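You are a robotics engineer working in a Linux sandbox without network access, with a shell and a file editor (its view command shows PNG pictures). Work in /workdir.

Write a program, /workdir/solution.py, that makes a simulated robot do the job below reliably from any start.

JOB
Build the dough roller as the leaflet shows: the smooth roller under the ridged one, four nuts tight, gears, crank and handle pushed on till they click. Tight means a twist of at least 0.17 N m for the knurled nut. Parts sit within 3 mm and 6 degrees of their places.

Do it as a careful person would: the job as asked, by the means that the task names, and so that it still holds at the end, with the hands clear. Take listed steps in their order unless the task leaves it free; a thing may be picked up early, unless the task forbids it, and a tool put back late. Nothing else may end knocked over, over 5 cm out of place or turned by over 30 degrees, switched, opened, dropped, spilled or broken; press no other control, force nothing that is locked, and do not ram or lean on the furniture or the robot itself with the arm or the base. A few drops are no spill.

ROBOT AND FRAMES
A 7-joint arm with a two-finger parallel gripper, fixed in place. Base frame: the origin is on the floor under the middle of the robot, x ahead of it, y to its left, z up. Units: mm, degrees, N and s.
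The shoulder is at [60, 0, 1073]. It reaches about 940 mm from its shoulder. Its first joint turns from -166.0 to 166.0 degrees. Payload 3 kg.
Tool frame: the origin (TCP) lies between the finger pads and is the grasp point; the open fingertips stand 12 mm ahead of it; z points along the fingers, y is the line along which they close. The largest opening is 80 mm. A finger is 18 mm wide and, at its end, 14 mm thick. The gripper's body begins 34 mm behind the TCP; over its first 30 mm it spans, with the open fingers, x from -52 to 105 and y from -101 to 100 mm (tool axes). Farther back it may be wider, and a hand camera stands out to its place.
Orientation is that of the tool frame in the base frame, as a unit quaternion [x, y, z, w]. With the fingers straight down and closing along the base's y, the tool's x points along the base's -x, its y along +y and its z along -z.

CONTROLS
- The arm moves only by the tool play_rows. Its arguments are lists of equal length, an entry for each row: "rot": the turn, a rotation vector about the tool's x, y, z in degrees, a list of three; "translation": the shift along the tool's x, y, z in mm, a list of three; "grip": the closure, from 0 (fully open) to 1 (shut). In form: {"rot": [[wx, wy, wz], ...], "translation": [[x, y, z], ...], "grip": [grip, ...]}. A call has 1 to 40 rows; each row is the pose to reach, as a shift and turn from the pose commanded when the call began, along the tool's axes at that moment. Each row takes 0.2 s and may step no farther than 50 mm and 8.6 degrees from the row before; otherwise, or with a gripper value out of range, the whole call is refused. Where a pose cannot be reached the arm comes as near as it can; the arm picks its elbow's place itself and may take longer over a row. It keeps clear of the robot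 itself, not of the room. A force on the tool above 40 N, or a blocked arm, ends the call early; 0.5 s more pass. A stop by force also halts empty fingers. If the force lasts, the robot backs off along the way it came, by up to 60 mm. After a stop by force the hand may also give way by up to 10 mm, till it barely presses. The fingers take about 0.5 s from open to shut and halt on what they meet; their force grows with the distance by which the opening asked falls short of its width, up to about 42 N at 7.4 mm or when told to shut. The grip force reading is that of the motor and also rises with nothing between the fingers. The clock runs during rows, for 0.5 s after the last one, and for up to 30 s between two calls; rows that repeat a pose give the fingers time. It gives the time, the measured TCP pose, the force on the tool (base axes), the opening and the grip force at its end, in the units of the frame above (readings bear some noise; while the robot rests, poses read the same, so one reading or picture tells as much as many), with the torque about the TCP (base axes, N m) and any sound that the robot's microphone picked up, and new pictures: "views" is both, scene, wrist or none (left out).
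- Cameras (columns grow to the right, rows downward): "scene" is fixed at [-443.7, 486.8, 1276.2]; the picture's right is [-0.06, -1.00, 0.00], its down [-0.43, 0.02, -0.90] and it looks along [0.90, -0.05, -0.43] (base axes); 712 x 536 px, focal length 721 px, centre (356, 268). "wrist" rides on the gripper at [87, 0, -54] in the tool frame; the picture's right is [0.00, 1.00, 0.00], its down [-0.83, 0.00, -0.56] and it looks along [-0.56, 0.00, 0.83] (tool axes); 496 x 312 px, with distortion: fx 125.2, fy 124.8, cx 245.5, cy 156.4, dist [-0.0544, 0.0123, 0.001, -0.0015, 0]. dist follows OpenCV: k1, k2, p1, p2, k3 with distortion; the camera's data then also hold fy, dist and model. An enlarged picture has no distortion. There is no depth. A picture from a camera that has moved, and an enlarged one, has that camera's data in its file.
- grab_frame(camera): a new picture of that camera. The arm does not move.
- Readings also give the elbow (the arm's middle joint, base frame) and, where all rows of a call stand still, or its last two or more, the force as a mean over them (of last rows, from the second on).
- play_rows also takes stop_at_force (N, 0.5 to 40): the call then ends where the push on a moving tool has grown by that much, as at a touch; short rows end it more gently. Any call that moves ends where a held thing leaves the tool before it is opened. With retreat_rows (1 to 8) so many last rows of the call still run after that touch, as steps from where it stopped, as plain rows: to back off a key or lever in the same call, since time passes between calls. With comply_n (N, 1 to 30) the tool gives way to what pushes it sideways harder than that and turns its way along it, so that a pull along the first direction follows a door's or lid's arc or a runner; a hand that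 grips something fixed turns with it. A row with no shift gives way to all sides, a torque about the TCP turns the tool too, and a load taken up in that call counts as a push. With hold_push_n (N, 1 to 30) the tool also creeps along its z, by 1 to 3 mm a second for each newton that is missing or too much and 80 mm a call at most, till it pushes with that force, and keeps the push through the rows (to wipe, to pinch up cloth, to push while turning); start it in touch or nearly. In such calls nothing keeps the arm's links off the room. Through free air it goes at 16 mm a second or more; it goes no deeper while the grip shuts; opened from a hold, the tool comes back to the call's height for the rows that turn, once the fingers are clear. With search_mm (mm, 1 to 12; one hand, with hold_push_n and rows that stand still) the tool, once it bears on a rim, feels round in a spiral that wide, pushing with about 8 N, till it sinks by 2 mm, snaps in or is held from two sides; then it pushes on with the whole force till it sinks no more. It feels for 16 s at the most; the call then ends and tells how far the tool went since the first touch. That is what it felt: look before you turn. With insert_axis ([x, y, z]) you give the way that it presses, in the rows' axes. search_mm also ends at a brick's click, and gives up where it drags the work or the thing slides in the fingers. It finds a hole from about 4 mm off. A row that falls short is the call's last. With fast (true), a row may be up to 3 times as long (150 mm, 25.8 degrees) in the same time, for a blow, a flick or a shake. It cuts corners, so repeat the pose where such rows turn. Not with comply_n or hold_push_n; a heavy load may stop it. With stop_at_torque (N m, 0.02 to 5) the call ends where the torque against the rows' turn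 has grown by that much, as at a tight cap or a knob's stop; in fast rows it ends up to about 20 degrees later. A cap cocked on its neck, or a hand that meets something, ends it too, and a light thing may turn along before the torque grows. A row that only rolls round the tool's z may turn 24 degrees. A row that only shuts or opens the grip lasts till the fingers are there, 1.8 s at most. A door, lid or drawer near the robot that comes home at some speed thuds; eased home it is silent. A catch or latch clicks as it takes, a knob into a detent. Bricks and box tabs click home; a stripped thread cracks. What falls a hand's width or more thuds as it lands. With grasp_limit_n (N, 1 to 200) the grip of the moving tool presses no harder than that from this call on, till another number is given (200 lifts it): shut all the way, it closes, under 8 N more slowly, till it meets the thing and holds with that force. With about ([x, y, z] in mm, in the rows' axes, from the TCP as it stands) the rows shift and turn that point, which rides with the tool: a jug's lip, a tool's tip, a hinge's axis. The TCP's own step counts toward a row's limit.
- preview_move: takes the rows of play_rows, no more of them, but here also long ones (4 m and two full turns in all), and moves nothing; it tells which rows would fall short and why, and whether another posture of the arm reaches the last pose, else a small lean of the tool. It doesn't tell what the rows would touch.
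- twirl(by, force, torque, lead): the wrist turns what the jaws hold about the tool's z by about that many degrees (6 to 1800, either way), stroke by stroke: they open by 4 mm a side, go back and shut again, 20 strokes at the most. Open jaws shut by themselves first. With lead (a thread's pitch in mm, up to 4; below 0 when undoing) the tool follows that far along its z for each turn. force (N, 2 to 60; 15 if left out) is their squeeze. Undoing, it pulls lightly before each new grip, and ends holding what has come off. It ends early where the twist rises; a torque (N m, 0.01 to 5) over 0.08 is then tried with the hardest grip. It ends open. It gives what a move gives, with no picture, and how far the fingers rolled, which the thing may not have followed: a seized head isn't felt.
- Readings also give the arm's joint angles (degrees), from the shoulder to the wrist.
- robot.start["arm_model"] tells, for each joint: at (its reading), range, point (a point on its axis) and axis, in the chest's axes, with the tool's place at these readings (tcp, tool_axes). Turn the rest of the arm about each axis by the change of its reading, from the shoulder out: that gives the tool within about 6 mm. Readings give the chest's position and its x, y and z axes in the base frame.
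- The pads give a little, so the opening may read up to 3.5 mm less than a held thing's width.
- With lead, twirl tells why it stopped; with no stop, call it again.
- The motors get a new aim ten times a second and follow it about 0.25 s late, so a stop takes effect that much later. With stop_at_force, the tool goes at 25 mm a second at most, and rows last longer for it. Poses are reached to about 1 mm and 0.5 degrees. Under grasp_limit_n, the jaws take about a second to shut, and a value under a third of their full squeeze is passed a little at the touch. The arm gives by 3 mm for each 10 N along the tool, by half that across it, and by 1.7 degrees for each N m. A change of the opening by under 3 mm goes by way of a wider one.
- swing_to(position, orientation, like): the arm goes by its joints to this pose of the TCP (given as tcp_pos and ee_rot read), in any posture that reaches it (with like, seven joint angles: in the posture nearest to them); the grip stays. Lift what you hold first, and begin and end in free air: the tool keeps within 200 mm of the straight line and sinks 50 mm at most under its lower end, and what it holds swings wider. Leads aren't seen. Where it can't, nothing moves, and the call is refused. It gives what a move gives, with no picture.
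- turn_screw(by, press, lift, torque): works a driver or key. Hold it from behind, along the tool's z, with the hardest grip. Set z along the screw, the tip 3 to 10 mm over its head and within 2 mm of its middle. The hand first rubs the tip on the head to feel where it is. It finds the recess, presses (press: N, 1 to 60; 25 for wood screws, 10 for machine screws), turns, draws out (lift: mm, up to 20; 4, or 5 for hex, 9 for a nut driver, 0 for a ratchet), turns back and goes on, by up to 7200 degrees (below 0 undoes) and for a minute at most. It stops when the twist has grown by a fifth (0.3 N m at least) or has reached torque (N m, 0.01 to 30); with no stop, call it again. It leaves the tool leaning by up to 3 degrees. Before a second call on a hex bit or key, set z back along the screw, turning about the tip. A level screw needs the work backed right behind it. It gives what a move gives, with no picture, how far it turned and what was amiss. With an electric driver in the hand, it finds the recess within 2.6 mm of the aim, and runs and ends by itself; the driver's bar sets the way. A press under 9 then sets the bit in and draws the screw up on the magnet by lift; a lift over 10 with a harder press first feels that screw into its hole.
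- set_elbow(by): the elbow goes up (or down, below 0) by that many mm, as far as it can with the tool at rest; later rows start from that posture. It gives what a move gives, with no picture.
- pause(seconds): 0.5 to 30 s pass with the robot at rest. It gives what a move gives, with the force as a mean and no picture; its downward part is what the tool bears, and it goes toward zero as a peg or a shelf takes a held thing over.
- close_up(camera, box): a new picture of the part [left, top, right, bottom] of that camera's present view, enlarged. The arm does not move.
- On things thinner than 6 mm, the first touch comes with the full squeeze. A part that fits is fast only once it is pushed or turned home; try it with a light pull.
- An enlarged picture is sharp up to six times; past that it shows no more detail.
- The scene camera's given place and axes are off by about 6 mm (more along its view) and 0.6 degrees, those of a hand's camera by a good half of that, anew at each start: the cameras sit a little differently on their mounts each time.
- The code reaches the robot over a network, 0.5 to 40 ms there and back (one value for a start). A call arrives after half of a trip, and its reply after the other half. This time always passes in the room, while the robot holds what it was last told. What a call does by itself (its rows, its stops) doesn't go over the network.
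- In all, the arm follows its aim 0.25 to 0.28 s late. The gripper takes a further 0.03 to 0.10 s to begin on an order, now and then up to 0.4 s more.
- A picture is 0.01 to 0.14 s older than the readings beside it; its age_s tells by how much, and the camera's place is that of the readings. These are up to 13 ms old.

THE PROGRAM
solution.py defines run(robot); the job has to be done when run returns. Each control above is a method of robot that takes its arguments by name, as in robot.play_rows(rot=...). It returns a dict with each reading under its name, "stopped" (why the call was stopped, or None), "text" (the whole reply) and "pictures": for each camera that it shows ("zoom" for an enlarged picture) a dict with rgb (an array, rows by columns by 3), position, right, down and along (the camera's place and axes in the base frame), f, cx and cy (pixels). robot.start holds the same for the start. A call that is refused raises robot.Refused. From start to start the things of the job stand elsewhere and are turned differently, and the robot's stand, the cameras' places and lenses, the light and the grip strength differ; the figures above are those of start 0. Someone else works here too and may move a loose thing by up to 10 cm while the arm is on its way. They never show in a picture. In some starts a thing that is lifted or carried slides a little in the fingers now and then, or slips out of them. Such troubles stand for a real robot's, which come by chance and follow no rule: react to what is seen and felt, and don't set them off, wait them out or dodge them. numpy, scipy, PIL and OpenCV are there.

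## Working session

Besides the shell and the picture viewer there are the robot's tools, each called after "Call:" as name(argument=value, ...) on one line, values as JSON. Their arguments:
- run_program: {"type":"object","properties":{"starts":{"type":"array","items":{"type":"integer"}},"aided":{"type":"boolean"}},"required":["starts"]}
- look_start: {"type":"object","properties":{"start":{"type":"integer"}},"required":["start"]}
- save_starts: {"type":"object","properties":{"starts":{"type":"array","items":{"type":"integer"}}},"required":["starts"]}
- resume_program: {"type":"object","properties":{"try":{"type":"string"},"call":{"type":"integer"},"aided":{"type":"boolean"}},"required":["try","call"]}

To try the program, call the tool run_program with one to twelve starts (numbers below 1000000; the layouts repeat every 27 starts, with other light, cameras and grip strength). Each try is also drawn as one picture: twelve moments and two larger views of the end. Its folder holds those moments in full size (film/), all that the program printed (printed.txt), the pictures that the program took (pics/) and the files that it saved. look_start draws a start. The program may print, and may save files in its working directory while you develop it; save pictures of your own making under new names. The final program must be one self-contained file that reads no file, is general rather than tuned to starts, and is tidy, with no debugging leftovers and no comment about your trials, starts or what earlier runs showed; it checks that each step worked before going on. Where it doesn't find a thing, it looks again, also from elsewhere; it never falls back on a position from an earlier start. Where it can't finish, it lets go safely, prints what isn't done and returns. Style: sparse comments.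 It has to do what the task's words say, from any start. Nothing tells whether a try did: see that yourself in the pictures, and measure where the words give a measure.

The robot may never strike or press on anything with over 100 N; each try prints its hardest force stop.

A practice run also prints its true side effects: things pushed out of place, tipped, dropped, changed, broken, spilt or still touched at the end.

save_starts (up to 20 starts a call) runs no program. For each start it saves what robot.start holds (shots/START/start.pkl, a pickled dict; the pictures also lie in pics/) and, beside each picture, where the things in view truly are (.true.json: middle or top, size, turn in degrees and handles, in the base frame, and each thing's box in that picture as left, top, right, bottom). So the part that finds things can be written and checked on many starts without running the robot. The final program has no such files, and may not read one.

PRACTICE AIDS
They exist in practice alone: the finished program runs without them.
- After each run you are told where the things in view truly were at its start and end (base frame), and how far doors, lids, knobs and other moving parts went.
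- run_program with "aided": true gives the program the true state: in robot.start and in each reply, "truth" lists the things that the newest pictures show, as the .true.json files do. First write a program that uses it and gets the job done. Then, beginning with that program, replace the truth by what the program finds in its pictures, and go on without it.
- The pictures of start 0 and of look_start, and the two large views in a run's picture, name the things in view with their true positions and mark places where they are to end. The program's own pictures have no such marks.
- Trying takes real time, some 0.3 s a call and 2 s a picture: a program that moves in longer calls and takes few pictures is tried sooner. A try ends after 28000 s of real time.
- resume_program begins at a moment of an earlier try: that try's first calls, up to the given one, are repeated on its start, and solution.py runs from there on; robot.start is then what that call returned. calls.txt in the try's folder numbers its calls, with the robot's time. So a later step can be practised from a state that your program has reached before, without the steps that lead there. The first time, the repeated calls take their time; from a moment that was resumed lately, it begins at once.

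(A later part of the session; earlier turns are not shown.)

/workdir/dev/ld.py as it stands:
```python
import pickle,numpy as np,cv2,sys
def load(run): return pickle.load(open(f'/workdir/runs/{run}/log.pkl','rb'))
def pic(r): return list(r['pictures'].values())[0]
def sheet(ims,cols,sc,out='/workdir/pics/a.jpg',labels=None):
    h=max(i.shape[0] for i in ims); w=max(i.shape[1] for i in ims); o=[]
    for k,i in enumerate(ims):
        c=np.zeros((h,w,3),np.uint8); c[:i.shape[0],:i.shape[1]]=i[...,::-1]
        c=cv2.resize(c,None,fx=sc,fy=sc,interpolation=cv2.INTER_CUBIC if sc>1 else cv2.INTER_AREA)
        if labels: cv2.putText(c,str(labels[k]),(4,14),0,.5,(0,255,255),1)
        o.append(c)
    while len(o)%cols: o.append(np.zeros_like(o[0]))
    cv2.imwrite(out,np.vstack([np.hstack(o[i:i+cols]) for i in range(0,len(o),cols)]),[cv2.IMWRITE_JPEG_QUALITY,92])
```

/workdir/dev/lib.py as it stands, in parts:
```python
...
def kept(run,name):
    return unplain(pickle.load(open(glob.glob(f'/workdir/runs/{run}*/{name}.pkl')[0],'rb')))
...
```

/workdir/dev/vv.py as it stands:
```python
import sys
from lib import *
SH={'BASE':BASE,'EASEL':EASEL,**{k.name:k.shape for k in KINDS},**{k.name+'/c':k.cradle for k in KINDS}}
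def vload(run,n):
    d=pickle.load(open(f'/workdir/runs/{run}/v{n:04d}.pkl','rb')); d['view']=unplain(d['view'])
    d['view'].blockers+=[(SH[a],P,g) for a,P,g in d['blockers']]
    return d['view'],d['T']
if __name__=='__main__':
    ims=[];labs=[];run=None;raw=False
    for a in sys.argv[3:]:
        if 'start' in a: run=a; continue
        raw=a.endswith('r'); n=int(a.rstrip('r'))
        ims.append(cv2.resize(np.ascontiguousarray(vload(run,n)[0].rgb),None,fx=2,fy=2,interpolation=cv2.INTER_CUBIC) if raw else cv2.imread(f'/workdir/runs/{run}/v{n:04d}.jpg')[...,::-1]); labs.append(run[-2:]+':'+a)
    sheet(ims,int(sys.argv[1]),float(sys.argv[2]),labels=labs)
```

```bash
cd /workdir/dev; W=180 ./L 024_start40 | grep -i "nut" | grep -v "twirl\|nut seen\|nut at\|hold kn" | sed 's/^\[\([0-9]*\) [0-9]* [0-9]*\]/\1/' | head -70; ls /workdir/runs/024_start40; cat src/h_world.py
```

```text
41 found knurled nut 1.60 0.99 [346.75 98.65 7.] [-0. -0. 1.]
41 twin knurled nut 0.00 1.40 1.00
41 found knurled nut 1.53 0.99 [166.67 98.59 7.] [0. -0. 1.]
41 twin knurled nut 0.00 1.40 1.00
41 found knurled nut 1.51 0.96 [192.61 14.47 7.01] [-0. -0. 1.]
41 twin knurled nut 0.00 1.40 1.00
41 found knurled nut 1.40 0.90 [433.57 -91.74 7.] [-0. -0. 1.]
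41 twin knurled nut 0.00 1.40 1.00
41 hemmed knurled nut [166.67 98.59 7.] True
45 look knurled nut 0.90 0.84 moved [0.64 -0.47 0.02] [0. -0. -0.]
45 twin knurled nut 0.00 1.40 1.00
54 set down knurled nut [0.73 0.69 2.79] [0.85 -0.28 0.2] c2.3 tilt45 lean(-0.6 -0.4) spin30 z18 op39 sh0 |
56 hemmed knurled nut [192.61 14.47 7.01] True
59 look knurled nut 0.84 0.88 moved [-0.11 0.35 0.] [-0. 0.01 0.01]
59 twin knurled nut 0.00 1.40 1.00
68 set down knurled nut [-0.27 0.92 -0.52] [-0.71 -0.28 0.8] c0.2 tilt0 lean(+0.0 +0.0) spin30 z18 op39 sh0 |
308 STEP knurled nut
308 plan knurled nut True 24.00 [0. 0. 8.] c1.3 tilt0 lean(-0.0 +0.0) spin180 z15 op39 sh0 | c1.6 tilt0 lean(+0.0 +0.0) spin180 z156 op30 sh0 |
311 look knurled nut 0.92 0.81 moved [0.2 0.93 0.57] [-0.1 -2.32 0.]
311 twin knurled nut 0.00 1.40 1.00
311 plan knurled nut True 24.00 [0. 0. 8.] c1.2 tilt2 lean(+0.0 -0.0) spin180 z16 op39 sh0 | c1.6 tilt0 lean(+0.0 +0.0) spin180 z156 op30 sh0 |
405 placed knurled nut 0.96 76 0.27 [-0.29 -0.13 -0.39] [-0.43 0.14 0.] [-75.29 -27.13 147.61]
405 STEP knurled nut
405 plan knurled nut True 24.00 [0. 0. 8.] c1.3 tilt0 lean(+0.0 +0.0) spin75 z15 op39 sh0 | c1.6 tilt0 lean(+0.0 +0.0) spin75 z156 op30 sh0 |
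408 look knurled nut 0.83 0.91 moved [-0.25 0.29 0.03] [-0.02 0. -0.01]
408 twin knurled nut 0.00 1.40 1.00
408 plan knurled nut True 24.00 [0. 0. 8.] c1.2 tilt0 lean(-0.0 -0.0) spin75 z15 op39 sh0 | c1.6 tilt0 lean(+0.0 +0.0) spin75 z156 op30 sh0 |
421 nut searched [-0.29 -0.99 5.17] [0.36 -0.17 3.89] the tool went since the first touch: [-0.2, -0.4, 0.0] | stopped in row 3: it sank and bears again, or is held from 
452 placed knurled nut 0.95 62 0.44 [-0.12 0.09 -0.74] [-1.39 -0.36 0.] [-75.12 27.09 147.26]
452 STEP knurled nut
452 plan knurled nut True 24.00 [0. 0. 8.] c1.3 tilt0 lean(+0.0 +0.0) spin105 z15 op39 sh0 | c1.6 tilt0 lean(+0.0 +0.0) spin105 z156 op30 sh0 |
455 look knurled nut 0.76 0.27 moved [-0.02 0.98 -0.01] [-0.02 -0.01 0.]
455 TROUBLE the knurled nut is not where it was
458 found knurled nut 1.60 0.96 [209.34 -59.21 6.99] [-0. 0. 1.]
458 twin knurled nut 0.00 1.40 1.00
467 found knurled nut 1.62 0.93 [209.76 -59.13 6.76] [-0. -0. 1.]
467 twin knurled nut 0.00 1.40 1.00
467 found knurled nut 1.63 0.93 [209.76 -59.14 6.76] [-0. 0. 1.]
467 twin knurled nut 0.00 1.40 1.00
467 examined knurled nut (0.93 0.93) [0.43 0.08 -0.23] [-0. -0. 1.]
467 plan knurled nut True 24.00 [0. 0. 8.] c1.4 tilt0 lean(-0.0 -0.0) spin-15 z15 op39 sh0 | c1.6 tilt0 lean(+0.0 +0.0) spin-15 z156 op30 sh0 |
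470 look knurled nut 0.78 0.91 moved [0.06 0.31 0.25] [0.01 0.01 0.]
470 twin knurled nut 0.00 1.40 1.00
470 plan knurled nut True 24.00 [0. 0. 8.] c1.3 tilt0 lean(-0.0 +0.0) spin-15 z15 op39 sh0 | c1.6 tilt0 lean(+0.0 +0.0) spin-15 z156 op30 sh0 |
483 nut searched [0.33 -0.64 4.86] [0.05 -1.49 2.33] the tool went since the first touch: [-0.5, -0.6, -6.6] | stopped in row 3: it sank and bears again, or is held fro
534 placed knurled nut 0.97 76 0.88 [0.18 -0.59 -0.51] [-1. 0.6 -0.] [75.18 -27.59 147.49]
534 STEP knurled nut
534 plan knurled nut False 24.00 [-5. 0. 11.] c0.3 tilt0 lean(-0.0 -0.0) spin90 z18 op39 sh0 | c0.1 tilt0 lean(+0.0 +0.0) spin75 z18 op39 sh0 |
537 look knurled nut 0.79 0.77 moved [0.14 0.29 0.] [-0.02 0. -0.01]
537 twin knurled nut 0.00 1.40 1.00
537 plan knurled nut False 24.00 [-5. 0. 11.] c0.4 tilt0 lean(-0.0 -0.0) spin90 z18 op39 sh0 | c0.1 tilt0 lean(+0.0 +0.0) spin75 z18 op39 sh0 |
546 set down knurled nut [-0.3 -0.04 -0.45] [-0.14 0.14 0.2] c0.1 tilt0 lean(+0.0 +0.0) spin75 z18 op39 sh0 |
548 plan knurled nut True 24.00 [0. 0. 8.] c1.3 tilt0 lean(+0.0 +0.0) spin75 z15 op39 sh0 | c1.6 tilt0 lean(+0.0 +0.0) spin75 z156 op30 sh0 |
550 look knurled nut 0.77 0.27 moved [-0.69 -1.45 -0.01] [-0.02 0.01 0.]
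550 TROUBLE the knurled nut is not where it was
554 found knurled nut 1.55 0.94 [-270.62 -141.73 6.99] [0. 0. 1.]
554 twin knurled nut 0.00 1.40 1.00
565 found knurled nut 1.54 0.87 [-270.66 -141.53 6.8] [0. -0. 1.]
565 twin knurled nut 0.00 1.40 1.00
565 found knurled nut 1.56 0.87 [-270.68 -141.53 6.8] [0. 0. -1.]
565 twin knurled nut 0.00 -1.40 -1.00
565 examined knurled nut (0.87 0.87) [-0.04 0.2 -0.19] [0. -0. 1.]
565 plan knurled nut True 24.00 [0. 0. 8.] c1.4 tilt0 lean(+0.0 -0.0) spin30 z15 op39 sh0 | c1.6 tilt0 lean(+0.0 +0.0) spin30 z156 op30 sh0 |
567 look knurled nut 0.00 0.00 moved [-0.12 -0.07 0.2] [0. 0.01 0.]
567 TROUBLE the knurled nut is not where it was
605 found knurled nut 0.94 0.54 [-268.57 -56.15 11.71] [0.93 -0.38 -0.]
605 twin knurled nut 0.00 -0.00 -0.00
616 examined knurled nut () None None
657 found knurled nut 0.88 0.59 [-569.89 -219.33 12.52] [0.97 -0.24 -0.09]
657 twin knurled nut 0.00 -0.13 -0.09
calls.txt
exam1028.pkl
exam1054.pkl
exam467.pkl
exam565.pkl
exam616.pkl
exam666.pkl
exam714.pkl
exam740.pkl
exam790.pkl
exam856.pkl
exam906.pkl
exam954.pkl
exam980.pkl
film
film.png
log.txt
pics
printed.txt
round458.pkl
round554.pkl
round571.pkl
round574.pkl
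round578.pkl
round581.pkl
round584.pkl
round587.pkl
solution.py
survey.pkl
texts.txt
v0045.jpg
v0045.pkl
v0050.jpg
v0050.pkl
v0053.jpg
v0053.pkl
v0059.jpg
v0059.pkl
v0064.jpg
v0064.pkl
v0067.jpg
v0067.pkl
v0073.jpg
v0073.pkl
v0078.jpg
v0078.pkl
v0081.jpg
v0081.pkl
v0082.jpg
v0082.pkl
v0088.jpg
v0088.pkl
v0089.jpg
v0089.pkl
v0092.jpg
v0092.pkl
v0099.jpg
v0099.pkl
v0102.jpg
v0102.pkl
v0103.jpg
v0103.pkl
v0109.jpg
v0109.pkl
v0110.jpg
v0110.pkl
v0113.jpg
v0113.pkl
v0119.jpg
v0119.pkl
v0122.jpg
v0122.pkl
v0123.jpg
v0123.pkl
v0131.jpg
v0131.pkl
v0132.jpg
v0132.pkl
v0135.jpg
v0135.pkl
v0140.jpg
v0140.pkl
v0143.jpg
v0143.pkl
v0144.jpg
v0144.pkl
v0152.jpg
v0152.pkl
v0153.jpg
v0153.pkl
v0156.jpg
v0156.pkl
v0161.jpg
v0161.pkl
v0164.jpg
v0164.pkl
v0165.jpg
v0165.pkl
v0173.jpg
v0173.pkl
v0174.jpg
v0174.pkl
v0177.jpg
v0177.pkl
v0182.jpg
v0182.pkl
v0185.jpg
v0185.pkl
v0186.jpg
v0186.pkl
v0193.jpg
v0193.pkl
v0194.jpg
v0194.pkl
v0197.jpg
v0197.pkl
v0203.jpg
v0203.pkl
v0206.jpg
v0206.pkl
v0207.jpg
v0207.pkl
v0214.jpg
v0214.pkl
v0215.jpg
v0215.pkl
v0218.jpg
v0218.pkl
v0223.jpg
v0223.pkl
v0226.jpg
v0226.pkl
v0227.jpg
v0227.pkl
v0233.jpg
v0233.pkl
v0234.jpg
v0234.pkl
v0237.jpg
v0237.pkl
v0242.jpg
v0242.pkl
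v0245.jpg
v0245.pkl
v0246.jpg
v0246.pkl
v0254.jpg
v0254.pkl
v0255.jpg
v0255.pkl
v0258.jpg
v0258.pkl
v0263.jpg
v0263.pkl
v0266.jpg
v0266.pkl
v0267.jpg
v0267.pkl
v0280.jpg
v0280.pkl
v0281.jpg
v0281.pkl
v0288.jpg
v0288.pkl
v0289.jpg
v0289.pkl
v0292.jpg
v0292.pkl
v0297.jpg
v0297.pkl
v0300.jpg
v0300.pkl
v0301.jpg
v0301.pkl
v0307.jpg
v0307.pkl
v0308.jpg
v0308.pkl
v0311.jpg
v0311.pkl
v0317.jpg
v0317.pkl
v0320.jpg
v0320.pkl
v0321.jpg
v0321.pkl
v0326.jpg
v0326.pkl
v0329.jpg
v0329.pkl
v0332.jpg
v0332.pkl
v0404.jpg
v0404.pkl
v0405.jpg
v0405.pkl
v0408.jpg
v0408.pkl
v0413.jpg
v0413.pkl
v0416.jpg
v0416.pkl
v0417.jpg
v0417.pkl
v0423.jpg
v0423.pkl
v0426.jpg
v0426.pkl
v0429.jpg
v0429.pkl
v0451.jpg
v0451.pkl
v0452.jpg
v0452.pkl
v0455.jpg
v0455.pkl
v0467.jpg
v0467.pkl
v0470.jpg
v0470.pkl
v0475.jpg
v0475.pkl
v0478.jpg
v0478.pkl
v0479.jpg
v0479.pkl
v0485.jpg
v0485.pkl
v0488.jpg
v0488.pkl
v0491.jpg
v0491.pkl
v0533.jpg
v0533.pkl
v0534.jpg
v0534.pkl
v0537.jpg
v0537.pkl
v0542.jpg
v0542.pkl
v0545.jpg
v0545.pkl
v0550.jpg
v0550.pkl
v0565.jpg
v0565.pkl
v0567.jpg
v0567.pkl
# ---------------------------------------------------------------- what stands where

SURE = 3.5


class Thing:
    """A part at the pose T; surety tells how much speaks against its twin, and way is the direction in which it comes free."""

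    def __init__(self, kind, T, surety=0.0, built=False):
        self.kind, self.shape, self.surety, self.built = kind, kind.shape, surety, built
        self.failed, self.way = [], Z
        self.untouched = self.examined = self.free = self.tight = False
        self.put(T)

    def put(self, T):
        """Takes a new pose; a round part's turn about its axis is set level."""
        axis = self.kind.axis
        if axis is not None:
            way = T[:3, :3] @ axis
            facing = turn(Z, heading(way)) if abs(way[2]) < 0.9 else np.eye(3)
            T = pose(T[:3, 3], align(facing @ axis, way) @ facing)
        self.T = T

    @property
    def middle(self):
        return apply(self.T, self.shape.middle)

    @property
    def corners(self):
        return apply(self.T, self.shape.corners)


def off_board(points):
    return np.maximum(BOARD[0] - points[..., :2], points[..., :2] - BOARD[1]).max(-1)


def floor_at(points, margin=2.0):
    return np.where(off_board(points) < margin, 0.0, TABLE)


def gaps(points, poses, lo, hi):
    """For each pose, the least distance from the points to boxes that ride with it."""
    least = np.full(len(poses), 99.0)
    lo, hi = (np.broadcast_to(a, (len(poses),) + a.shape[-2:]).astype(np.float32) for a in (lo, hi))
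    middle, half = (lo + hi) / 2, (hi - lo) / 2
    for i in np.array_split(np.arange(len(poses)), len(poses) // 60 + 1) if len(poses) else ():
        corners = box_corners(poses[i], lo[i], hi[i]).reshape(-1, 3)
        near = points[((points > corners.min(0) - 30) & (points < corners.max(0) + 30)).all(1)]
        if len(near):
            q = (poses[i, :3, :3].transpose(0, 2, 1) @ (near.T - poses[i, :3, 3:])).astype(np.float32)
            for b in range(lo.shape[1]):
                d = np.abs(q - middle[i, b, :, None]) - half[i, b, :, None]
                least[i] = np.minimum(least[i], np.maximum(np.maximum(d[:, 0], d[:, 1]), d[:, 2]).min(1))
    return np.minimum(least, 30)


def box_corners(poses, lo, hi):
    pick = np.array(list(itertools.product((False, True), repeat=3)))
    corners = np.where(pick, hi[..., None, :], lo[..., None, :]).reshape(len(poses), 8 * lo.shape[-2], 3)
    return corners @ poses[:, :3, :3].transpose(0, 2, 1) + poses[:, None, :3, 3]


def jaw_boxes(inner, outer):
    """The hand's boxes, with the fingers anywhere between two openings."""
    inner, outer = np.broadcast_arrays(np.atleast_1d(inner) / 2, np.atleast_1d(outer) / 2)
    lo, hi = (np.tile(corner, (len(inner), 1, 1)) for corner in hand_boxes(0).transpose(1, 0, 2))
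    lo[:, [0, 2], 1] += inner[:, None]
    hi[:, [0, 2], 1] += outer[:, None]
    lo[:, [1, 3], 1] -= outer[:, None]
    hi[:, [1, 3], 1] -= inner[:, None]
    return lo, hi


class World:
    def __init__(self):
        self.base = np.eye(4)
        self.things = []
        self.cradles = []
        self.unknown = []
        self.phantoms = []

    def bodies(self, *without):
        return ([(BASE, self.base)] * (BASE not in without) + [(EASEL, np.eye(4))] + [(kind.cradle, T) for kind, T in self.cradles]
                + [(t.shape, t.T) for t in self.things if t not in without])

    def points(self, *without):
        return np.vstack([apply(T, shape.skin) for shape, T in self.bodies(*without) + [(CLUTTER, T) for T in self.unknown]])

    def loose(self, kind=None):
        return [t for t in self.things if not t.built and kind in (None, t.kind)]

    def built(self, kind=None):
        return [t for t in self.things if t.built and kind in (None, t.kind)]

    def missing(self, kind):
        return kind.count - len(self.loose(kind)) - len(self.built(kind))

    def fixed(self):
        return [t for t in self.built() if t.kind not in (CRANK, HANDLE)]

    def work(self):
        """The base and the parts fixed on it, as one shape."""
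        return joined([(BASE, np.eye(4))] + [(t.shape, inv(self.base) @ t.T) for t in self.fixed()])

    def move_base(self, T):
        D = T @ inv(self.base)
        self.base = T
        for thing in self.built():
            thing.T = D @ thing.T

    def note_cradle(self, thing):
        """A part that has not been handled tells where its cradle stands."""
        kind, T = thing.kind, thing.T
        if thing.untouched and kind.cradle and abs(T[2, 3] + kind.cradle.lo[2]) < 3.5 and abs(T[2, 0]) < 0.08:
            self.cradles = [(k, P) for k, P in self.cradles if k is not kind or norm(P[:3, 3] - T[:3, 3]) > 30]
            self.cradles.append((kind, pose((*T[:2, 3], -kind.cradle.lo[2]), turn(Z, heading(T[:3, 0])))))

    def taken(self, kind):
        """The bodies within which no further part of this kind can lie."""
        return [(shape, T) for shape, T in self.bodies() if shape is not kind.cradle] + [(t.shape, t.T) for t in self.phantoms if t.kind is kind]

    def place(self, thing, T, surety):
        """Takes a measured pose for a loose part, and strikes out its doubles."""
        thing.put(shifted(T, max(0.0, -clearance(thing.kind, T, -4).min() - 0.5) * Z))
        thing.surety = surety
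        for other in self.loose(thing.kind):
            if other is not thing and inside([(thing.shape, thing.T)], apply(other.T, thing.kind.paint), 1.0) > 0.15:
                self.things.remove(other)


def hand_room(points, poses, inner, outer):
    """The hand's least distance from the points and the work surface."""
    lo, hi = (np.broadcast_to(a, (len(poses),) + a.shape[1:]) for a in jaw_boxes(inner, outer))
    corners = box_corners(poses, lo, hi)
    room = (corners[..., 2] - floor_at(corners)).min(1) + 0.5
    for part in (slice(0, 4), slice(4, None)):
        i = np.flatnonzero(room > 0)
        room[i] = np.minimum(room[i], gaps(points, poses[i], lo[i, part], hi[i, part]))
    return room


def load_room(points, poses, shape):
    """The least distance of a carried shape at these poses from the points."""
    return gaps(points, poses, np.array([h.min(0) for h in shape.hulls]), np.array([h.max(0) for h in shape.hulls]))


def arm_room(points, forearm):
    """The least distance of the wrist and forearm from the points and the work surface."""
    high = points[points[:, 2] > 30][::3]
    return np.minimum(cKDTree(high).query(forearm)[0], forearm[..., 2]).min(1) - 75


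def at_rest(kind, T, eye):
    """The poses near T, along the line of sight, in which the part lies level on the board, the table or its cradle."""
    ups = [S[:3, :3] @ up for up, _, _ in kind.rests for S in kind.symmetry] + kind.lies
    if kind.axis is not None:
        level = T[2, :3] - (T[2, :3] @ kind.axis) * kind.axis
        ups = [kind.axis, -kind.axis] + ([unit(level)] if norm(level) > 0.5 else [])
    ups = np.unique(np.round(ups, 6) + 0.0, axis=0)
    leans = np.array([angle(T[2, :3], up) for up in ups])
    sight, poses = T[:3, 3] - eye, []
    for up in ups[leans < min(leans.min() + 7, 40)]:
        R = align(T[:3, :3] @ up, Z) @ T[:3, :3]
        drop = -(kind.shape.corners @ R[2]).min()
        heights = {drop + float(floor_at(T[:3, 3], margin)) for margin in (-10, 10)}
        if kind.cradle and abs(up[0]) < 0.1 and (kind.axis is not None or up[2] > 0.999):
            heights.add(-kind.cradle.lo[2])
        poses += [pose(eye + sight * (z - eye[2]) / sight[2], R) for z in heights if abs(z - T[2, 3]) < 7 + 0.07 * norm(sight)]
    return [P for P in poses if clearance(kind, P, -4).min() > -4]


def clearance(kind, T, margin=0.0):
    skin = apply(T, kind.shape.skin)
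    return skin[:, 2] - floor_at(skin, margin)


def refine(views, kind, T, reaches=(3, 2, 1.5, 1, 0.7), tries=0):
    """The best fit near T; lying level counts for more than leaning on the board's edge, and that for more than any other pose."""
    free = fit_pose(views, kind.shape, T, (5, 5, 4, 4, 4, 5), reaches=reaches, tries=tries)
    eye = min(views, key=lambda v: angle(v.T[:3, 2], free.T[:3, 3] - v.eye)).eye
    level = [fit_pose(views, kind.shape, P, (3, 3, 0.3, 0.2, 0.2, 5), reaches=reaches[-4:]) for P in at_rest(kind, free.T, eye)]
    on_edge = np.ptp(floor_at(apply(free.T, kind.shape.corners))) > 0
    doubt = (0.04 if on_edge else 0.14) + 0.02 * min(abs(clearance(kind, free.T).min()), 5)
    return max(level + [free], key=lambda f: f.share - doubt * (f is free) - 0.015 * min(abs(f.T[2, 3] - T[2, 3]), 4))


def evidence(views, kind, T, rival):
    """Edges found less edges missed, among those that the rival pose would not have."""
    total, shape, to_rival = 0.0, kind.shape, inv(rival) @ T
    for view in views:
        M = view.to_camera @ T
        points, uv, normals, weights = seen_edges(view, shape, M)
        if kind.axis is None:
            own = cKDTree(shape.rows[:, :3]).query(apply(to_rival, points))[0] > 2.2
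        else:
            own = ~shape.holds(apply(to_rival, points), 2.0)
        if own.any():
            scale = view.focal[0] / norm(M[:3, 3])
            offset, contrast = view.find_edges(uv[own], normals[own], max(1.5, 0.8 * scale))
            hit = np.clip((contrast - 1) / 5, 0, 1) * (np.abs(offset) < max(1.2, 0.7 * scale))
            total += min(1.0, scale / 2) * (weights[own] * (hit - 0.4)).sum()
    return total


def bore_evidence(view, T):
    """Above 0 if the handle's end that the view shows is dark in the middle only where T has the bore."""
    eye = apply(inv(T), view.eye)
    end = np.sign(eye[0])
    rings = apply(T, [[[turn(X, a) @ (end * x, r, 0) for a in range(0, 360, 30)] for r in (1.5, 6)] for x in range(19, 27)])
    if end * unit(eye - 22.5 * end * X)[0] < 0.3 or in_view(view, rings)[1].mean() < 0.7 or view.blocked(rings[:, 0, 0]).all():
        return 0.0
    shades = np.sort(view.sample(view.smooth, view.pixels(apply(view.to_camera, rings)))[..., 0])
    ratio = (shades[:, 0, 7] / shades[:, 1, 3]).min()
    return end * np.clip(40 * (ratio - 0.85), -5, 5) * min(1.0, view.focal[0] / norm(eye) / 4) ** 2


def right_way_round(views, kind, T, trust):
    """T or its twin, and the surety of that; trust is what spoke for T before."""
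    rival = T @ kind.twin
    if kind is HANDLE:
        lead = trust + sum(bore_evidence(view, T) for view in views)
    else:
        lead = trust + evidence(views, kind, T, rival) - evidence(views, kind, rival, T)
    note('  twin', kind.name, lead - trust, trust, T[2, 2])  # dev
    return T if lead >= 0 else rival, min(abs(lead), SURE)


def agreement(views, kind, T):
    return match(views, kind, T[None, :3, :3], T[None, :3, 3])[0]


def in_line(views, kind, T, P):
    """Whether a part at P would account for the colour that is seen at T."""
    paint, back = apply(T, kind.paint), inv(P)
    shares = [kind.shape.hides(apply(back, v.eye), apply(back, 2 * paint - v.eye), 2.0).mean() for v in views if in_view(v, paint)[1].any()]
    return bool(shares) and np.mean(shares) > 0.6 or inside([(kind.shape, P)], paint, 2.0) > 0


def showing(views, points, bodies):
    """The views in which none of the bodies hides much of these points."""
    return [v for v in views if in_view(v, points)[1].all() and
            not any(shape.hides(apply(inv(T), v.eye), apply(inv(T), points)).mean() > 0.3 for shape, T in bodies)]


def locate(views, kind, spots, rests, heights, world, close=None, guesses=()):
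    """The fits of the missing parts of a kind, which clash with nothing known; close views may decide among them."""
    found, taken, work = [], world.taken(kind), [(world.work(), world.base)]
    for T in [*guesses, *search(views, kind, spots, rests, heights, taken)]:
        hidden = [v for v in showing(views, apply(T, kind.paint), []) if not showing([v], apply(T, kind.paint), work)]
        shown = [v for v in views if v not in hidden] or views
        fit = refine(close, kind, T, (4, 3, 2, 1.5, 1, 0.7), 4) if close else refine(shown, kind, T, (3, 2, 1.5, 1))
        agreed = agreement(shown, kind, fit.T)
        clear = clearance(kind, fit.T, -8).min() > -4 and inside(taken, apply(fit.T, kind.paint), 1.0) <= 0.15
        if clear and fit.share > (0.38 if agreed > 0.3 else 0.45) and agreed > 0.22:
            found.append((fit.share + agreed, fit))
    chosen = []
    for merit, fit in sorted(found, key=lambda f: -f[0]):
        if len(chosen) < world.missing(kind) and not any(in_line(views, kind, fit.T, f.T) for f in chosen):
            note('  found', kind.name, merit, fit.share, fit.T[:3, 3], fit.T[2, :3])  # dev
            fit.T, fit.surety = right_way_round(close or views, kind, fit.T, 0.7 * (fit.T - fit.T @ kind.twin)[2, 2])
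            chosen.append(fit)
    return chosen


def update(world, views, spots, heights=(0, -10), thorough=False):
    """Strikes out the loose parts that these views do not show where they were, and looks for the missing ones."""
    for thing in world.loose():
        clear = showing(views, apply(thing.T, thing.kind.paint), world.bodies(thing))
        if clear and agreement(clear, thing.kind, thing.T) < 0.1:
            note('  gone', thing.kind.name, thing.T[:3, 3], agreement(clear, thing.kind, thing.T))  # dev
            world.things.remove(thing)
    world.unknown = []
    for kind in KINDS:
        if world.missing(kind):
            for fit in locate(views, kind, spots, kind.rests if thorough else kind.usual, heights, world):
                world.things.append(Thing(kind, fit.T, fit.surety))
                world.things[-1].untouched = not thorough
                world.note_cradle(world.things[-1])
```

```bash
cd /workdir/dev; cat lib.py | head -70; python vv.py 2 0.8 024_start40 455r 550r 565r 567r; cat src/e_search.py
```

```text
import glob,os
for _f in sorted(glob.glob('/workdir/dev/src/*.py')):
    exec(compile(open(_f).read(),_f,'exec'))
from ld import *
np.set_printoptions(precision=2,suppress=True,linewidth=170)
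def draw(view,items,sc=2,crop=None):
    im=cv2.resize(np.ascontiguousarray(view.rgb),None,fx=sc,fy=sc,interpolation=cv2.INTER_CUBIC)
    for shape,T in items:
        p,uv,n,w=seen_edges(view,shape,view.to_camera@T)
        for (u,v) in (uv+.5)*sc-.5: cv2.circle(im,(int(round(u*8)),int(round(v*8))),9,(255,0,255),-1,cv2.LINE_AA,3)
    return im
def note(*a): print(*a)
def keep(*a): pass
def unplain(t):
    if isinstance(t,dict) and 'view' in t:
        v=View.__new__(View); v.cast=None; v.__dict__.update(t['view']); v._smooth=None
        v.blockers=[(hand_shape(v.hand[1]),v.hand[0],1.5)] if hasattr(v,'hand') else []
        return v
    if isinstance(t,list): return [unplain(a) for a in t]
    if isinstance(t,dict): return {k:unplain(v) for k,v in t.items()}
    return t
def kept(run,name):
    return unplain(pickle.load(open(glob.glob(f'/workdir/runs/{run}*/{name}.pkl')[0],'rb')))
import json
def truth(s):
    s=int(str(s).split('start')[-1]); L={}
    for f in glob.glob(f'/workdir/shots/{s}/pics/*.true.json'):
        for t in json.load(open(f))['things']: L[(t['name'],tuple(t['centre']))]=t
    return list(L.values())

def survey_data(r,n=14):
    d=kept(r,'survey')
    if 'kit' in d:
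        cal=kept(r,'calibration')
        for v in cal+d['views']:
            m=inv(v.given)@v.T; v.given=inv(d['kit'])@v.given; v.correct(m); v.blockers=[(b[0],inv(d['kit'])@b[1],b[2]) for b in v.blockers]
        c=board_colour(cal)
        for v in d['views']: v.cast=c
    return d['views'][:n],d.get('kit',d.get('frame'))

def pic_of(run,n,kind='zoom'):
    f=glob.glob(f'/workdir/runs/{run}/pics/{n:03d}_{kind}.png')[0]
    d=json.load(open(f[:-4]+'.json')); d['rgb']=cv2.imread(f)[...,::-1].copy(); return d
def zooms(run): return sorted(int(os.path.basename(f)[:3]) for f in glob.glob(f'/workdir/runs/{run}/pics/*_zoom.png'))
def call_map(run):
    cs=[int(l.split()[0]) for l in open(f'/workdir/runs/{run}/calls.txt') if 'close_up' in l]
    return dict(zip(cs,zooms(run)))
# ---------------------------------------------------------------- finding things


def colours(view):
    """Masks of the kit's colours, taken against the colour of the board."""
    if not hasattr(view, 'masks'):
        rgb = cv2.GaussianBlur(view.rgb.astype(np.float32), (0, 0), 0.7)
        few = rgb[::3, ::3].reshape(-1, 3)
        top, low = few.max(1), few.min(1)
        pale = (top - low < 0.35 * top) & (top < 250) & (top > 0.5 * np.percentile(top, 90))
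        white = np.median(few[pale], axis=0) if pale.mean() > 0.03 else np.full(3, 180.0)
        if view.cast is not None:
            white = view.cast * white.mean()
        glare, bright = rgb.max(2) > 247, rgb.max(2) > 230
        rgb = (rgb / white).astype(np.float32)
        hue, sat, value = cv2.split(cv2.cvtColor(rgb, cv2.COLOR_RGB2HSV))
        hue = np.where(hue > 300, hue - 360, hue)
        pale = (sat < 0.3) & (value > 0.25) | glare & (sat < 0.4)
        yellow = (hue > 34) & (hue < 80) & (sat > 0.33)
        view.masks = {
            'green': (hue > 95) & (hue < 176) & (sat > 0.17),
            'yellow': yellow,
            'brass': yellow | bright & (value > 1.15) & (hue < 120),
            'red': (hue < 12) & (sat > 0.3),
            'brown': (hue > 9) & (hue < 35) & (sat > 0.22),
            'black': (value < 0.5) & ((sat < 0.35) | (value < 0.15)),
            'white': pale & (value > 0.55),
            'steel': pale & (glare | (rgb[..., 2] - rgb[..., 0] > 0.03 * value)),
        }
    return view.masks


def silhouette(view, shape, T, scale=1.0):
    mask = np.zeros((int(view.height * scale), int(view.width * scale)), np.uint8)
    for hull in shape.hulls:
        q = apply(view.to_camera @ T, hull)
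        if (q[:, 2] > 10).all():
            uv = np.clip(view.pixels(q) * scale, -4000, 4000)
            cv2.fillConvexPoly(mask, cv2.convexHull(np.round(uv * 8).astype(np.int32)), 1, shift=3)
    return mask.astype(bool)


def edge_maps(view, level):
    """For each of eight directions, how near each pixel lies to such an edge; level 0 is the coarser."""
    if not hasattr(view, 'maps'):
        gx, gy = (np.array(cv2.split(cv2.Sobel(view.smooth, cv2.CV_32F, *d, scale=1 / 8))) for d in ((1, 0), (0, 1)))
        xx, xy, yy = (gx * gx).sum(0), (gx * gy).sum(0), (gy * gy).sum(0)
        size, normal = np.sqrt(xx + yy), 0.5 * np.arctan2(2 * xy, xx - yy)
        u, v = np.meshgrid(np.arange(view.width, dtype=np.float32), np.arange(view.height, dtype=np.float32))
        sides = [cv2.remap(size, u + k * np.cos(normal), v + k * np.sin(normal), cv2.INTER_LINEAR) for k in (-1, 1)]
        strength = np.clip(size - 0.7, 0, None) * (size >= np.maximum(*sides))
        strength = strength / (strength + 1.5)
        cos, sin = np.cos(2 * normal), np.sin(2 * normal)
        view.maps = np.zeros((2, 8, view.height // 2, view.width // 2), np.uint8)
        for k in range(8):
            square = np.square((1 - cos * np.float32(np.cos(k * np.pi / 4)) - sin * np.float32(np.sin(k * np.pi / 4))) / 2)
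            layer = (255 * strength * square * square).astype(np.uint8)
            layer = cv2.dilate(layer, np.ones((2, 2), np.uint8), anchor=(0, 0))[::2, ::2][:view.height // 2, :view.width // 2]
            for i, falls in enumerate(((0.92, 0.8, 0.6, 0.35), (0.55, 0.2))):
                view.maps[i, k] = np.max([layer] + [fall * cv2.dilate(layer, cv2.getStructuringElement(cv2.MORPH_ELLIPSE, (2 * r + 3,) * 2))
                                                    for r, fall in enumerate(falls)], axis=0)
    return view.maps[level]


def sphere(count):
    k = np.arange(count) + 0.5
    z = 1 - 2 * k / count
    return np.column_stack([np.sqrt(1 - z * z) * np.cos(2.39996 * k), np.sqrt(1 - z * z) * np.sin(2.39996 * k), z])


SIGHTS = sphere(140)


def template(kind):
    """For each of SIGHTS, rows of an edge point, its direction, a point on the paint and one just beside the part."""
    if not hasattr(kind, 'template'):
        shape, rows, dice = kind.shape, [], np.random.default_rng(0)
        for sight in SIGHTS:
            eye = shape.middle + 350 * sight
            points, ways, weights = shape.outline(eye)
            if len(points) < 10:
                rows.append(rows[-1])
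                continue
            normals = np.cross(ways, sight)
            total = np.cumsum(weights * np.linalg.norm(normals, axis=1))
            i = np.searchsorted(total, (np.arange(60) + 0.5) / 60 * total[-1])
            beside = np.vstack([points + 6 * unit(normals), points - 6 * unit(normals)])
            beside = beside[~shape.hides(eye, eye + 2 * (beside - eye), 3.0)]
            rows.append(np.stack([points[i], ways[i], dice.choice(kind.paint, 60), dice.choice(beside, 60)], 1))
        kind.template = np.array(rows, np.float32)
    return kind.template


def in_view(view, points):
    q = apply(view.to_camera, points)
    uv = view.pixels(q)
    seen = view.inside(uv, 1) & (q[..., 2] > 20)
    uv = np.where(seen[..., None], uv + 0.5, 0).astype(int)
    return uv, seen & ~covered(view)[uv[..., 1], uv[..., 0]]


def covered(view):
    """Pixels that show the hand."""
    if not hasattr(view, 'cover'):
        view.cover = np.zeros((view.height, view.width), bool)
        if view.blockers:
            grid = np.dstack(np.meshgrid(np.arange(2, view.width + 2, 4), np.arange(2, view.height + 2, 4)))
            hidden = view.blocked(view.eye + 400 * view.rays(grid), 1).reshape(grid.shape[:2])
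            view.cover = np.kron(hidden, np.ones((4, 4), bool))[:view.height, :view.width]
    return view.cover


def colour_score(views, colour, points):
    """For each set of points, the share that has this colour in the views that show it."""
    hits, looks = np.zeros(len(points)), np.zeros(len(points))
    for view in views:
        uv, seen = in_view(view, points)
        hits += (colours(view)[colour][uv[..., 1], uv[..., 0]] & seen).mean(1)
        looks += seen.mean(1)
    return hits / (looks + 0.1)


def match(views, kind, R, p, level=1, stride=1):
    """For each pose (R, p), how well edges and colour agree with such a part."""
    sums = np.zeros((6, len(p)))
    samples = template(kind)[:, ::stride]
    for view in views:
        maps, mask = edge_maps(view, level), colours(view)[kind.colour]
        shown = np.flatnonzero(in_view(view, p + R @ kind.shape.middle)[1])
        for i in np.array_split(shown, len(shown) // 2000 + 1) if len(shown) else ():
            turned = (view.to_camera[:3, :3] @ R[i]).astype(np.float32)
            origin = apply(view.to_camera, p[i]).astype(np.float32)[:, None]
            rows = samples[(-(origin @ turned)[:, 0] @ SIGHTS.T).argmax(1)]
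            rows = (turned @ rows.reshape(len(i), -1, 3).transpose(0, 2, 1)).reshape(len(i), 3, -1, 4).transpose(1, 3, 0, 2)
            q = rows[:, [0, 2, 3]] + origin.T[:, None, 0, :, None]
            xy = q[:2] / np.maximum(q[2], 1)
            along = rows[:2, 1] - xy[:, 0] * rows[2, 1]
            way = (np.arctan2(along[1], along[0]) * np.float32(8 / np.pi) + 16.5).astype(np.int32) & 7
            u, v = ((xy[k] * np.float32(view.focal[k]) + np.float32(view.centre[k] + 0.5)).astype(np.int32) for k in (0, 1))
            seen = (u > 0) & (u < view.width - 1) & (v > 0) & (v < view.height - 1)
            u, v = u * seen, v * seen
            seen &= ~covered(view)[v, u]
            edges = (maps[way, v[0] >> 1, u[0] >> 1] - np.float32(0.4) * maps[way ^ 4, v[0] >> 1, u[0] >> 1]) / 255
            sums[0, i] += (edges * seen[0]).mean(1)
            sums[1:3, i] += (mask[v[1:], u[1:]] & seen[1:]).mean(2)
            sums[3:, i] += seen.mean(2)
    edges, paint, spill = sums[:3] / (sums[3:] + [[0.4], [0.05], [0.05]])
    return edges * paint * (1 if kind.colour == 'white' else 1 - 0.7 * spill)


def distinct(score, R, p, count, apart):
    """The best poses that differ from each other."""
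    order, chosen = np.argsort(-score)[:40 * count], []
    while len(order) and len(chosen) < count:
        i = order[0]
        chosen.append(i)
        order = order[(np.linalg.norm(p[order] - p[i], axis=1) > apart) | (np.abs(R[order] - R[i]).max((1, 2)) > 0.4)]
    return R[chosen], p[chosen]


def polish(views, kind, R, p, level, steps):
    """Random descent from each pose."""
    dice = np.random.default_rng(0)
    for step in steps:
        tries = 24
        x = dice.normal(size=(len(p), tries, 6)) * step * np.array([1, 1, 0.7, *np.array([0.7, 0.7, 1]) / kind.shape.radius])
        x[:, 0] = 0
        x = x.reshape(-1, 6)
        Rs = Rotation.from_rotvec(x[:, 3:]).as_matrix() @ np.repeat(R, tries, 0)
        ps = np.repeat(p, tries, 0) + x[:, :3]
        score = match(views, kind, Rs, ps, level, 2 - level).reshape(-1, tries)
        best = score.argmax(1) + tries * np.arange(len(p))
        R, p = Rs[best], ps[best]
    return score.max(1), R, p


def inside(bodies, points, grow):
    """For each set of points, the largest share that lies within one of the bodies."""
    return np.max([shape.holds(apply(inv(T), points), grow).mean(-1) for shape, T in bodies] + [np.zeros(points.shape[:-2])], axis=0)


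def search(views, kind, spots, rests, heights, bodies=()):
    """Likely poses of a kind that rests in one of these ways, near these spots of its support and outside the bodies."""
    Rs, ps = [], []
    for (up, lift, period), height in itertools.product(rests, heights):
        centres = spots + (lift + height) * Z
        centres = centres[colour_score(views, kind.colour, centres[:, None]) > 0.45]
        centres = centres[inside(bodies, centres[:, None], 3.0) == 0]
        turns = np.array([turn(Z, a) @ align(up, Z) for a in np.linspace(0, period, int(period * kind.shape.radius / 900) + 1, endpoint=False)])
        Rs.append(np.tile(turns, (len(centres), 1, 1)))
        ps.append(np.repeat(centres, len(turns), 0) - Rs[-1] @ kind.paint.mean(0))
    R, p = np.vstack(Rs), np.vstack(ps)
    if not len(p):
        return []
    for stride, count in ((6, 6000), (2, 600)):
        best = np.argsort(-match(views, kind, R, p, 0, stride))[:count]
        R, p = R[best], p[best]
    R, p = distinct(match(views, kind, R, p, 0), R, p, 30, 12)
    for level, steps, count in ((0, (3, 3, 2), 16), (1, (2, 2, 1.5, 1), 10)):
        score, R, p = polish(views, kind, R, p, level, steps)
        R, p = distinct(score - (inside(bodies, kind.paint @ R.transpose(0, 2, 1) + p[:, None], 1.0) > 0.15), R, p, count, 8)
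    return [pose(a, b) for a, b in zip(p, R)]


def green_blobs(view):
    green = cv2.morphologyEx(colours(view)['green'].astype(np.uint8), cv2.MORPH_CLOSE, np.ones((3, 3), np.uint8))
    green = cv2.morphologyEx(green, cv2.MORPH_OPEN, np.ones((3, 3), np.uint8))
    count, labels, stats, centres = cv2.connectedComponentsWithStats(green)
    order = 1 + np.argsort(-stats[1:, cv2.CC_STAT_AREA])[:8]
    return [(labels == i, view.rays(centres[i])[0]) for i in order if stats[i, cv2.CC_STAT_AREA] > 150]


def find_base(views, shoulder):
    """Rough poses of the green base, likeliest first, from its outline in two pictures."""
    plate = Shape().box((-100, -75, 0), (100, 75, PLATE), edges=False).done()
    found = []
    for pair in itertools.product(*map(green_blobs, views)):
        off_ray = [np.eye(3) - np.outer(ray, ray) for _, ray in pair]
        middle = np.linalg.solve(sum(off_ray), sum(P @ v.eye for P, v in zip(off_ray, views)))
        if max(norm(P @ (middle - v.eye)) for P, v in zip(off_ray, views)) > 45 or norm(middle - shoulder) > 1000:
            continue

        def overlap(x):
            masks = [silhouette(v, plate, pose(x[:3], turn(Z, x[3]))) for v in views]
            return np.mean([(mask & blob).sum() / (mask | blob).sum() for mask, (blob, _) in zip(masks, pair)])

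        x = max((np.array([*(middle - 10 * Z), yaw]) for yaw in range(0, 180, 10)), key=overlap)
        score = overlap(x)
        for step in (8, 8, 4, 4, 2) if score > 0.3 else ():
            for d in np.vstack([np.eye(4), -np.eye(4)]):
                trial = overlap(x + step * d)
                if trial > score:
                    x, score = x + step * d, trial
        facing = turn(Z, x[3]) @ Y @ (x[:3] - shoulder) > 0
        found.append((score, pose(x[:3], turn(Z, x[3] + (0 if facing else 180)))))
    return sorted(found, key=lambda f: -f[0])
```

View /workdir/pics/a.jpg

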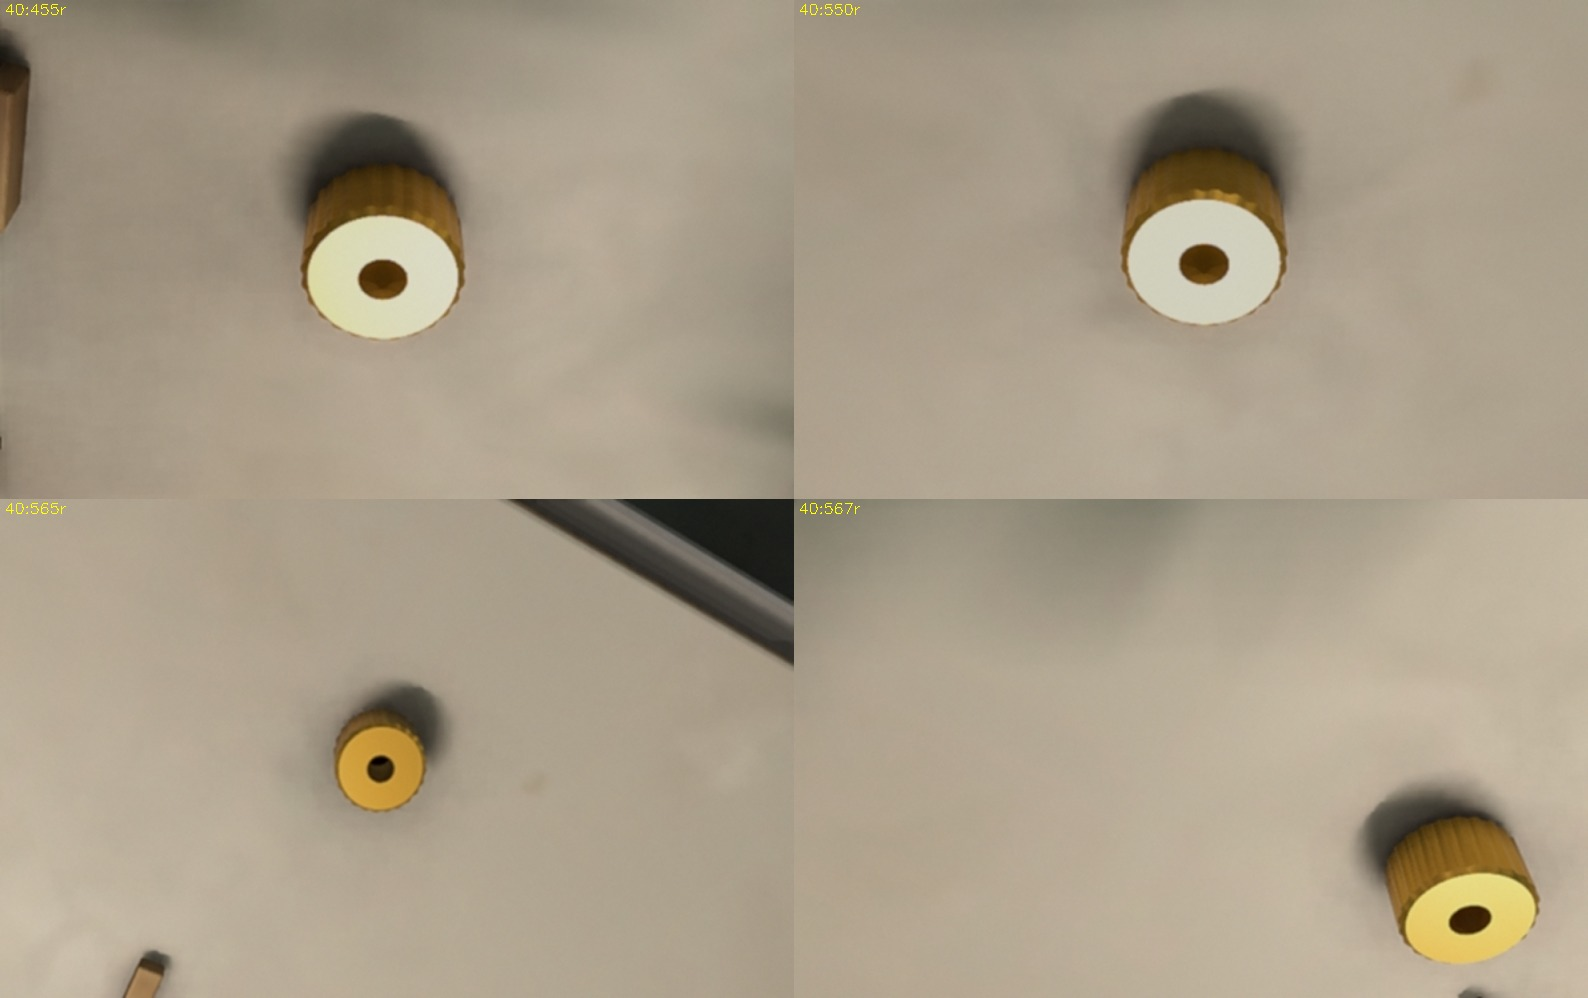

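```bash
cd /workdir/dev; sed -n 1,25p t42.py; sed -n 70,100p lib.py; cat > t50.py <<'E'
exec(open('t42.py').read().split('d=kept')[0]) if False else None
from lib import *
import sys
ims=[]
for n in ('round571','round578'):
    d=kept('024_start40',n); print(d.keys(), len(d['views']))
for v in d['views']: ims.append(cv2.resize(v.rgb,(744,468)))
im=np.vstack([np.hstack(ims[i:i+2]) for i in range(0,6,2)])
cv2.imwrite('/workdir/pics/a.jpg',im[...,::-1])
E
python t50.py
```

```text
from lib import *
import time
def desc(c):
    if not c: return 'None'
    t=c.tool
    return 'c%.1f tilt%.0f lean(%+.1f %+.1f) spin%.0f z%.0f op%.0f sh%.0f |'%(c.cost,angle(t[:3,2],-Z),t[0,2],t[1,2],spin_of(t),t[2,3],c.opening,c.short)
def world_of(d):
    w=World(); K={k.name:k for k in KINDS}
    for n,T in d['bodies']:
        if n=='BASE': w.base=T
        elif n.endswith('/c'): w.cradles.append((K[n[:-2]],T))
        elif n!='EASEL': w.things.append(Thing(K[n],T,built=norm(T[:2,3]-w.base[:2,3])<125 and T[2,3]>25))
    return w
if __name__=='__main__':
  for nm in ('exam806','exam818'):
    d=kept('020_start29',nm); w=world_of(d); kind=CRANK
    for v in d['close']: v.blockers+=[(s,T,-0.5) for s,T in w.bodies()]
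    place=apply(d['T'],kind.shape.middle)
    t=time.time()
    f=locate(d['views'],kind,grid(*place[:2,None]+[-42,43]),kind.rests,{-10,0},w,d['close'],[d['T']]); print(nm,time.time()-t,[(x.share,x.T[:3,3]) for x in f])
  d=kept('020_start29','exam806'); w=world_of(d)
  class R: start=pickle.load(open('/workdir/shots/2/start.pkl','rb'))
  arm=Arm(R); arm.rebase(kept('020_start29','survey')['frame']); P=Planner(arm,w)
  th=Thing(CRANK,d['T']); w.things.append(th)
  fits=P.fits(th,leaflet()[17][1].on(w.base)); p=P.plan([th],fits); print(p and (p.final,p.pick.width,desc(p.pick),desc(p.place)))
dict_keys(['views', 'place']) 2
dict_keys(['views', 'place']) 6
```

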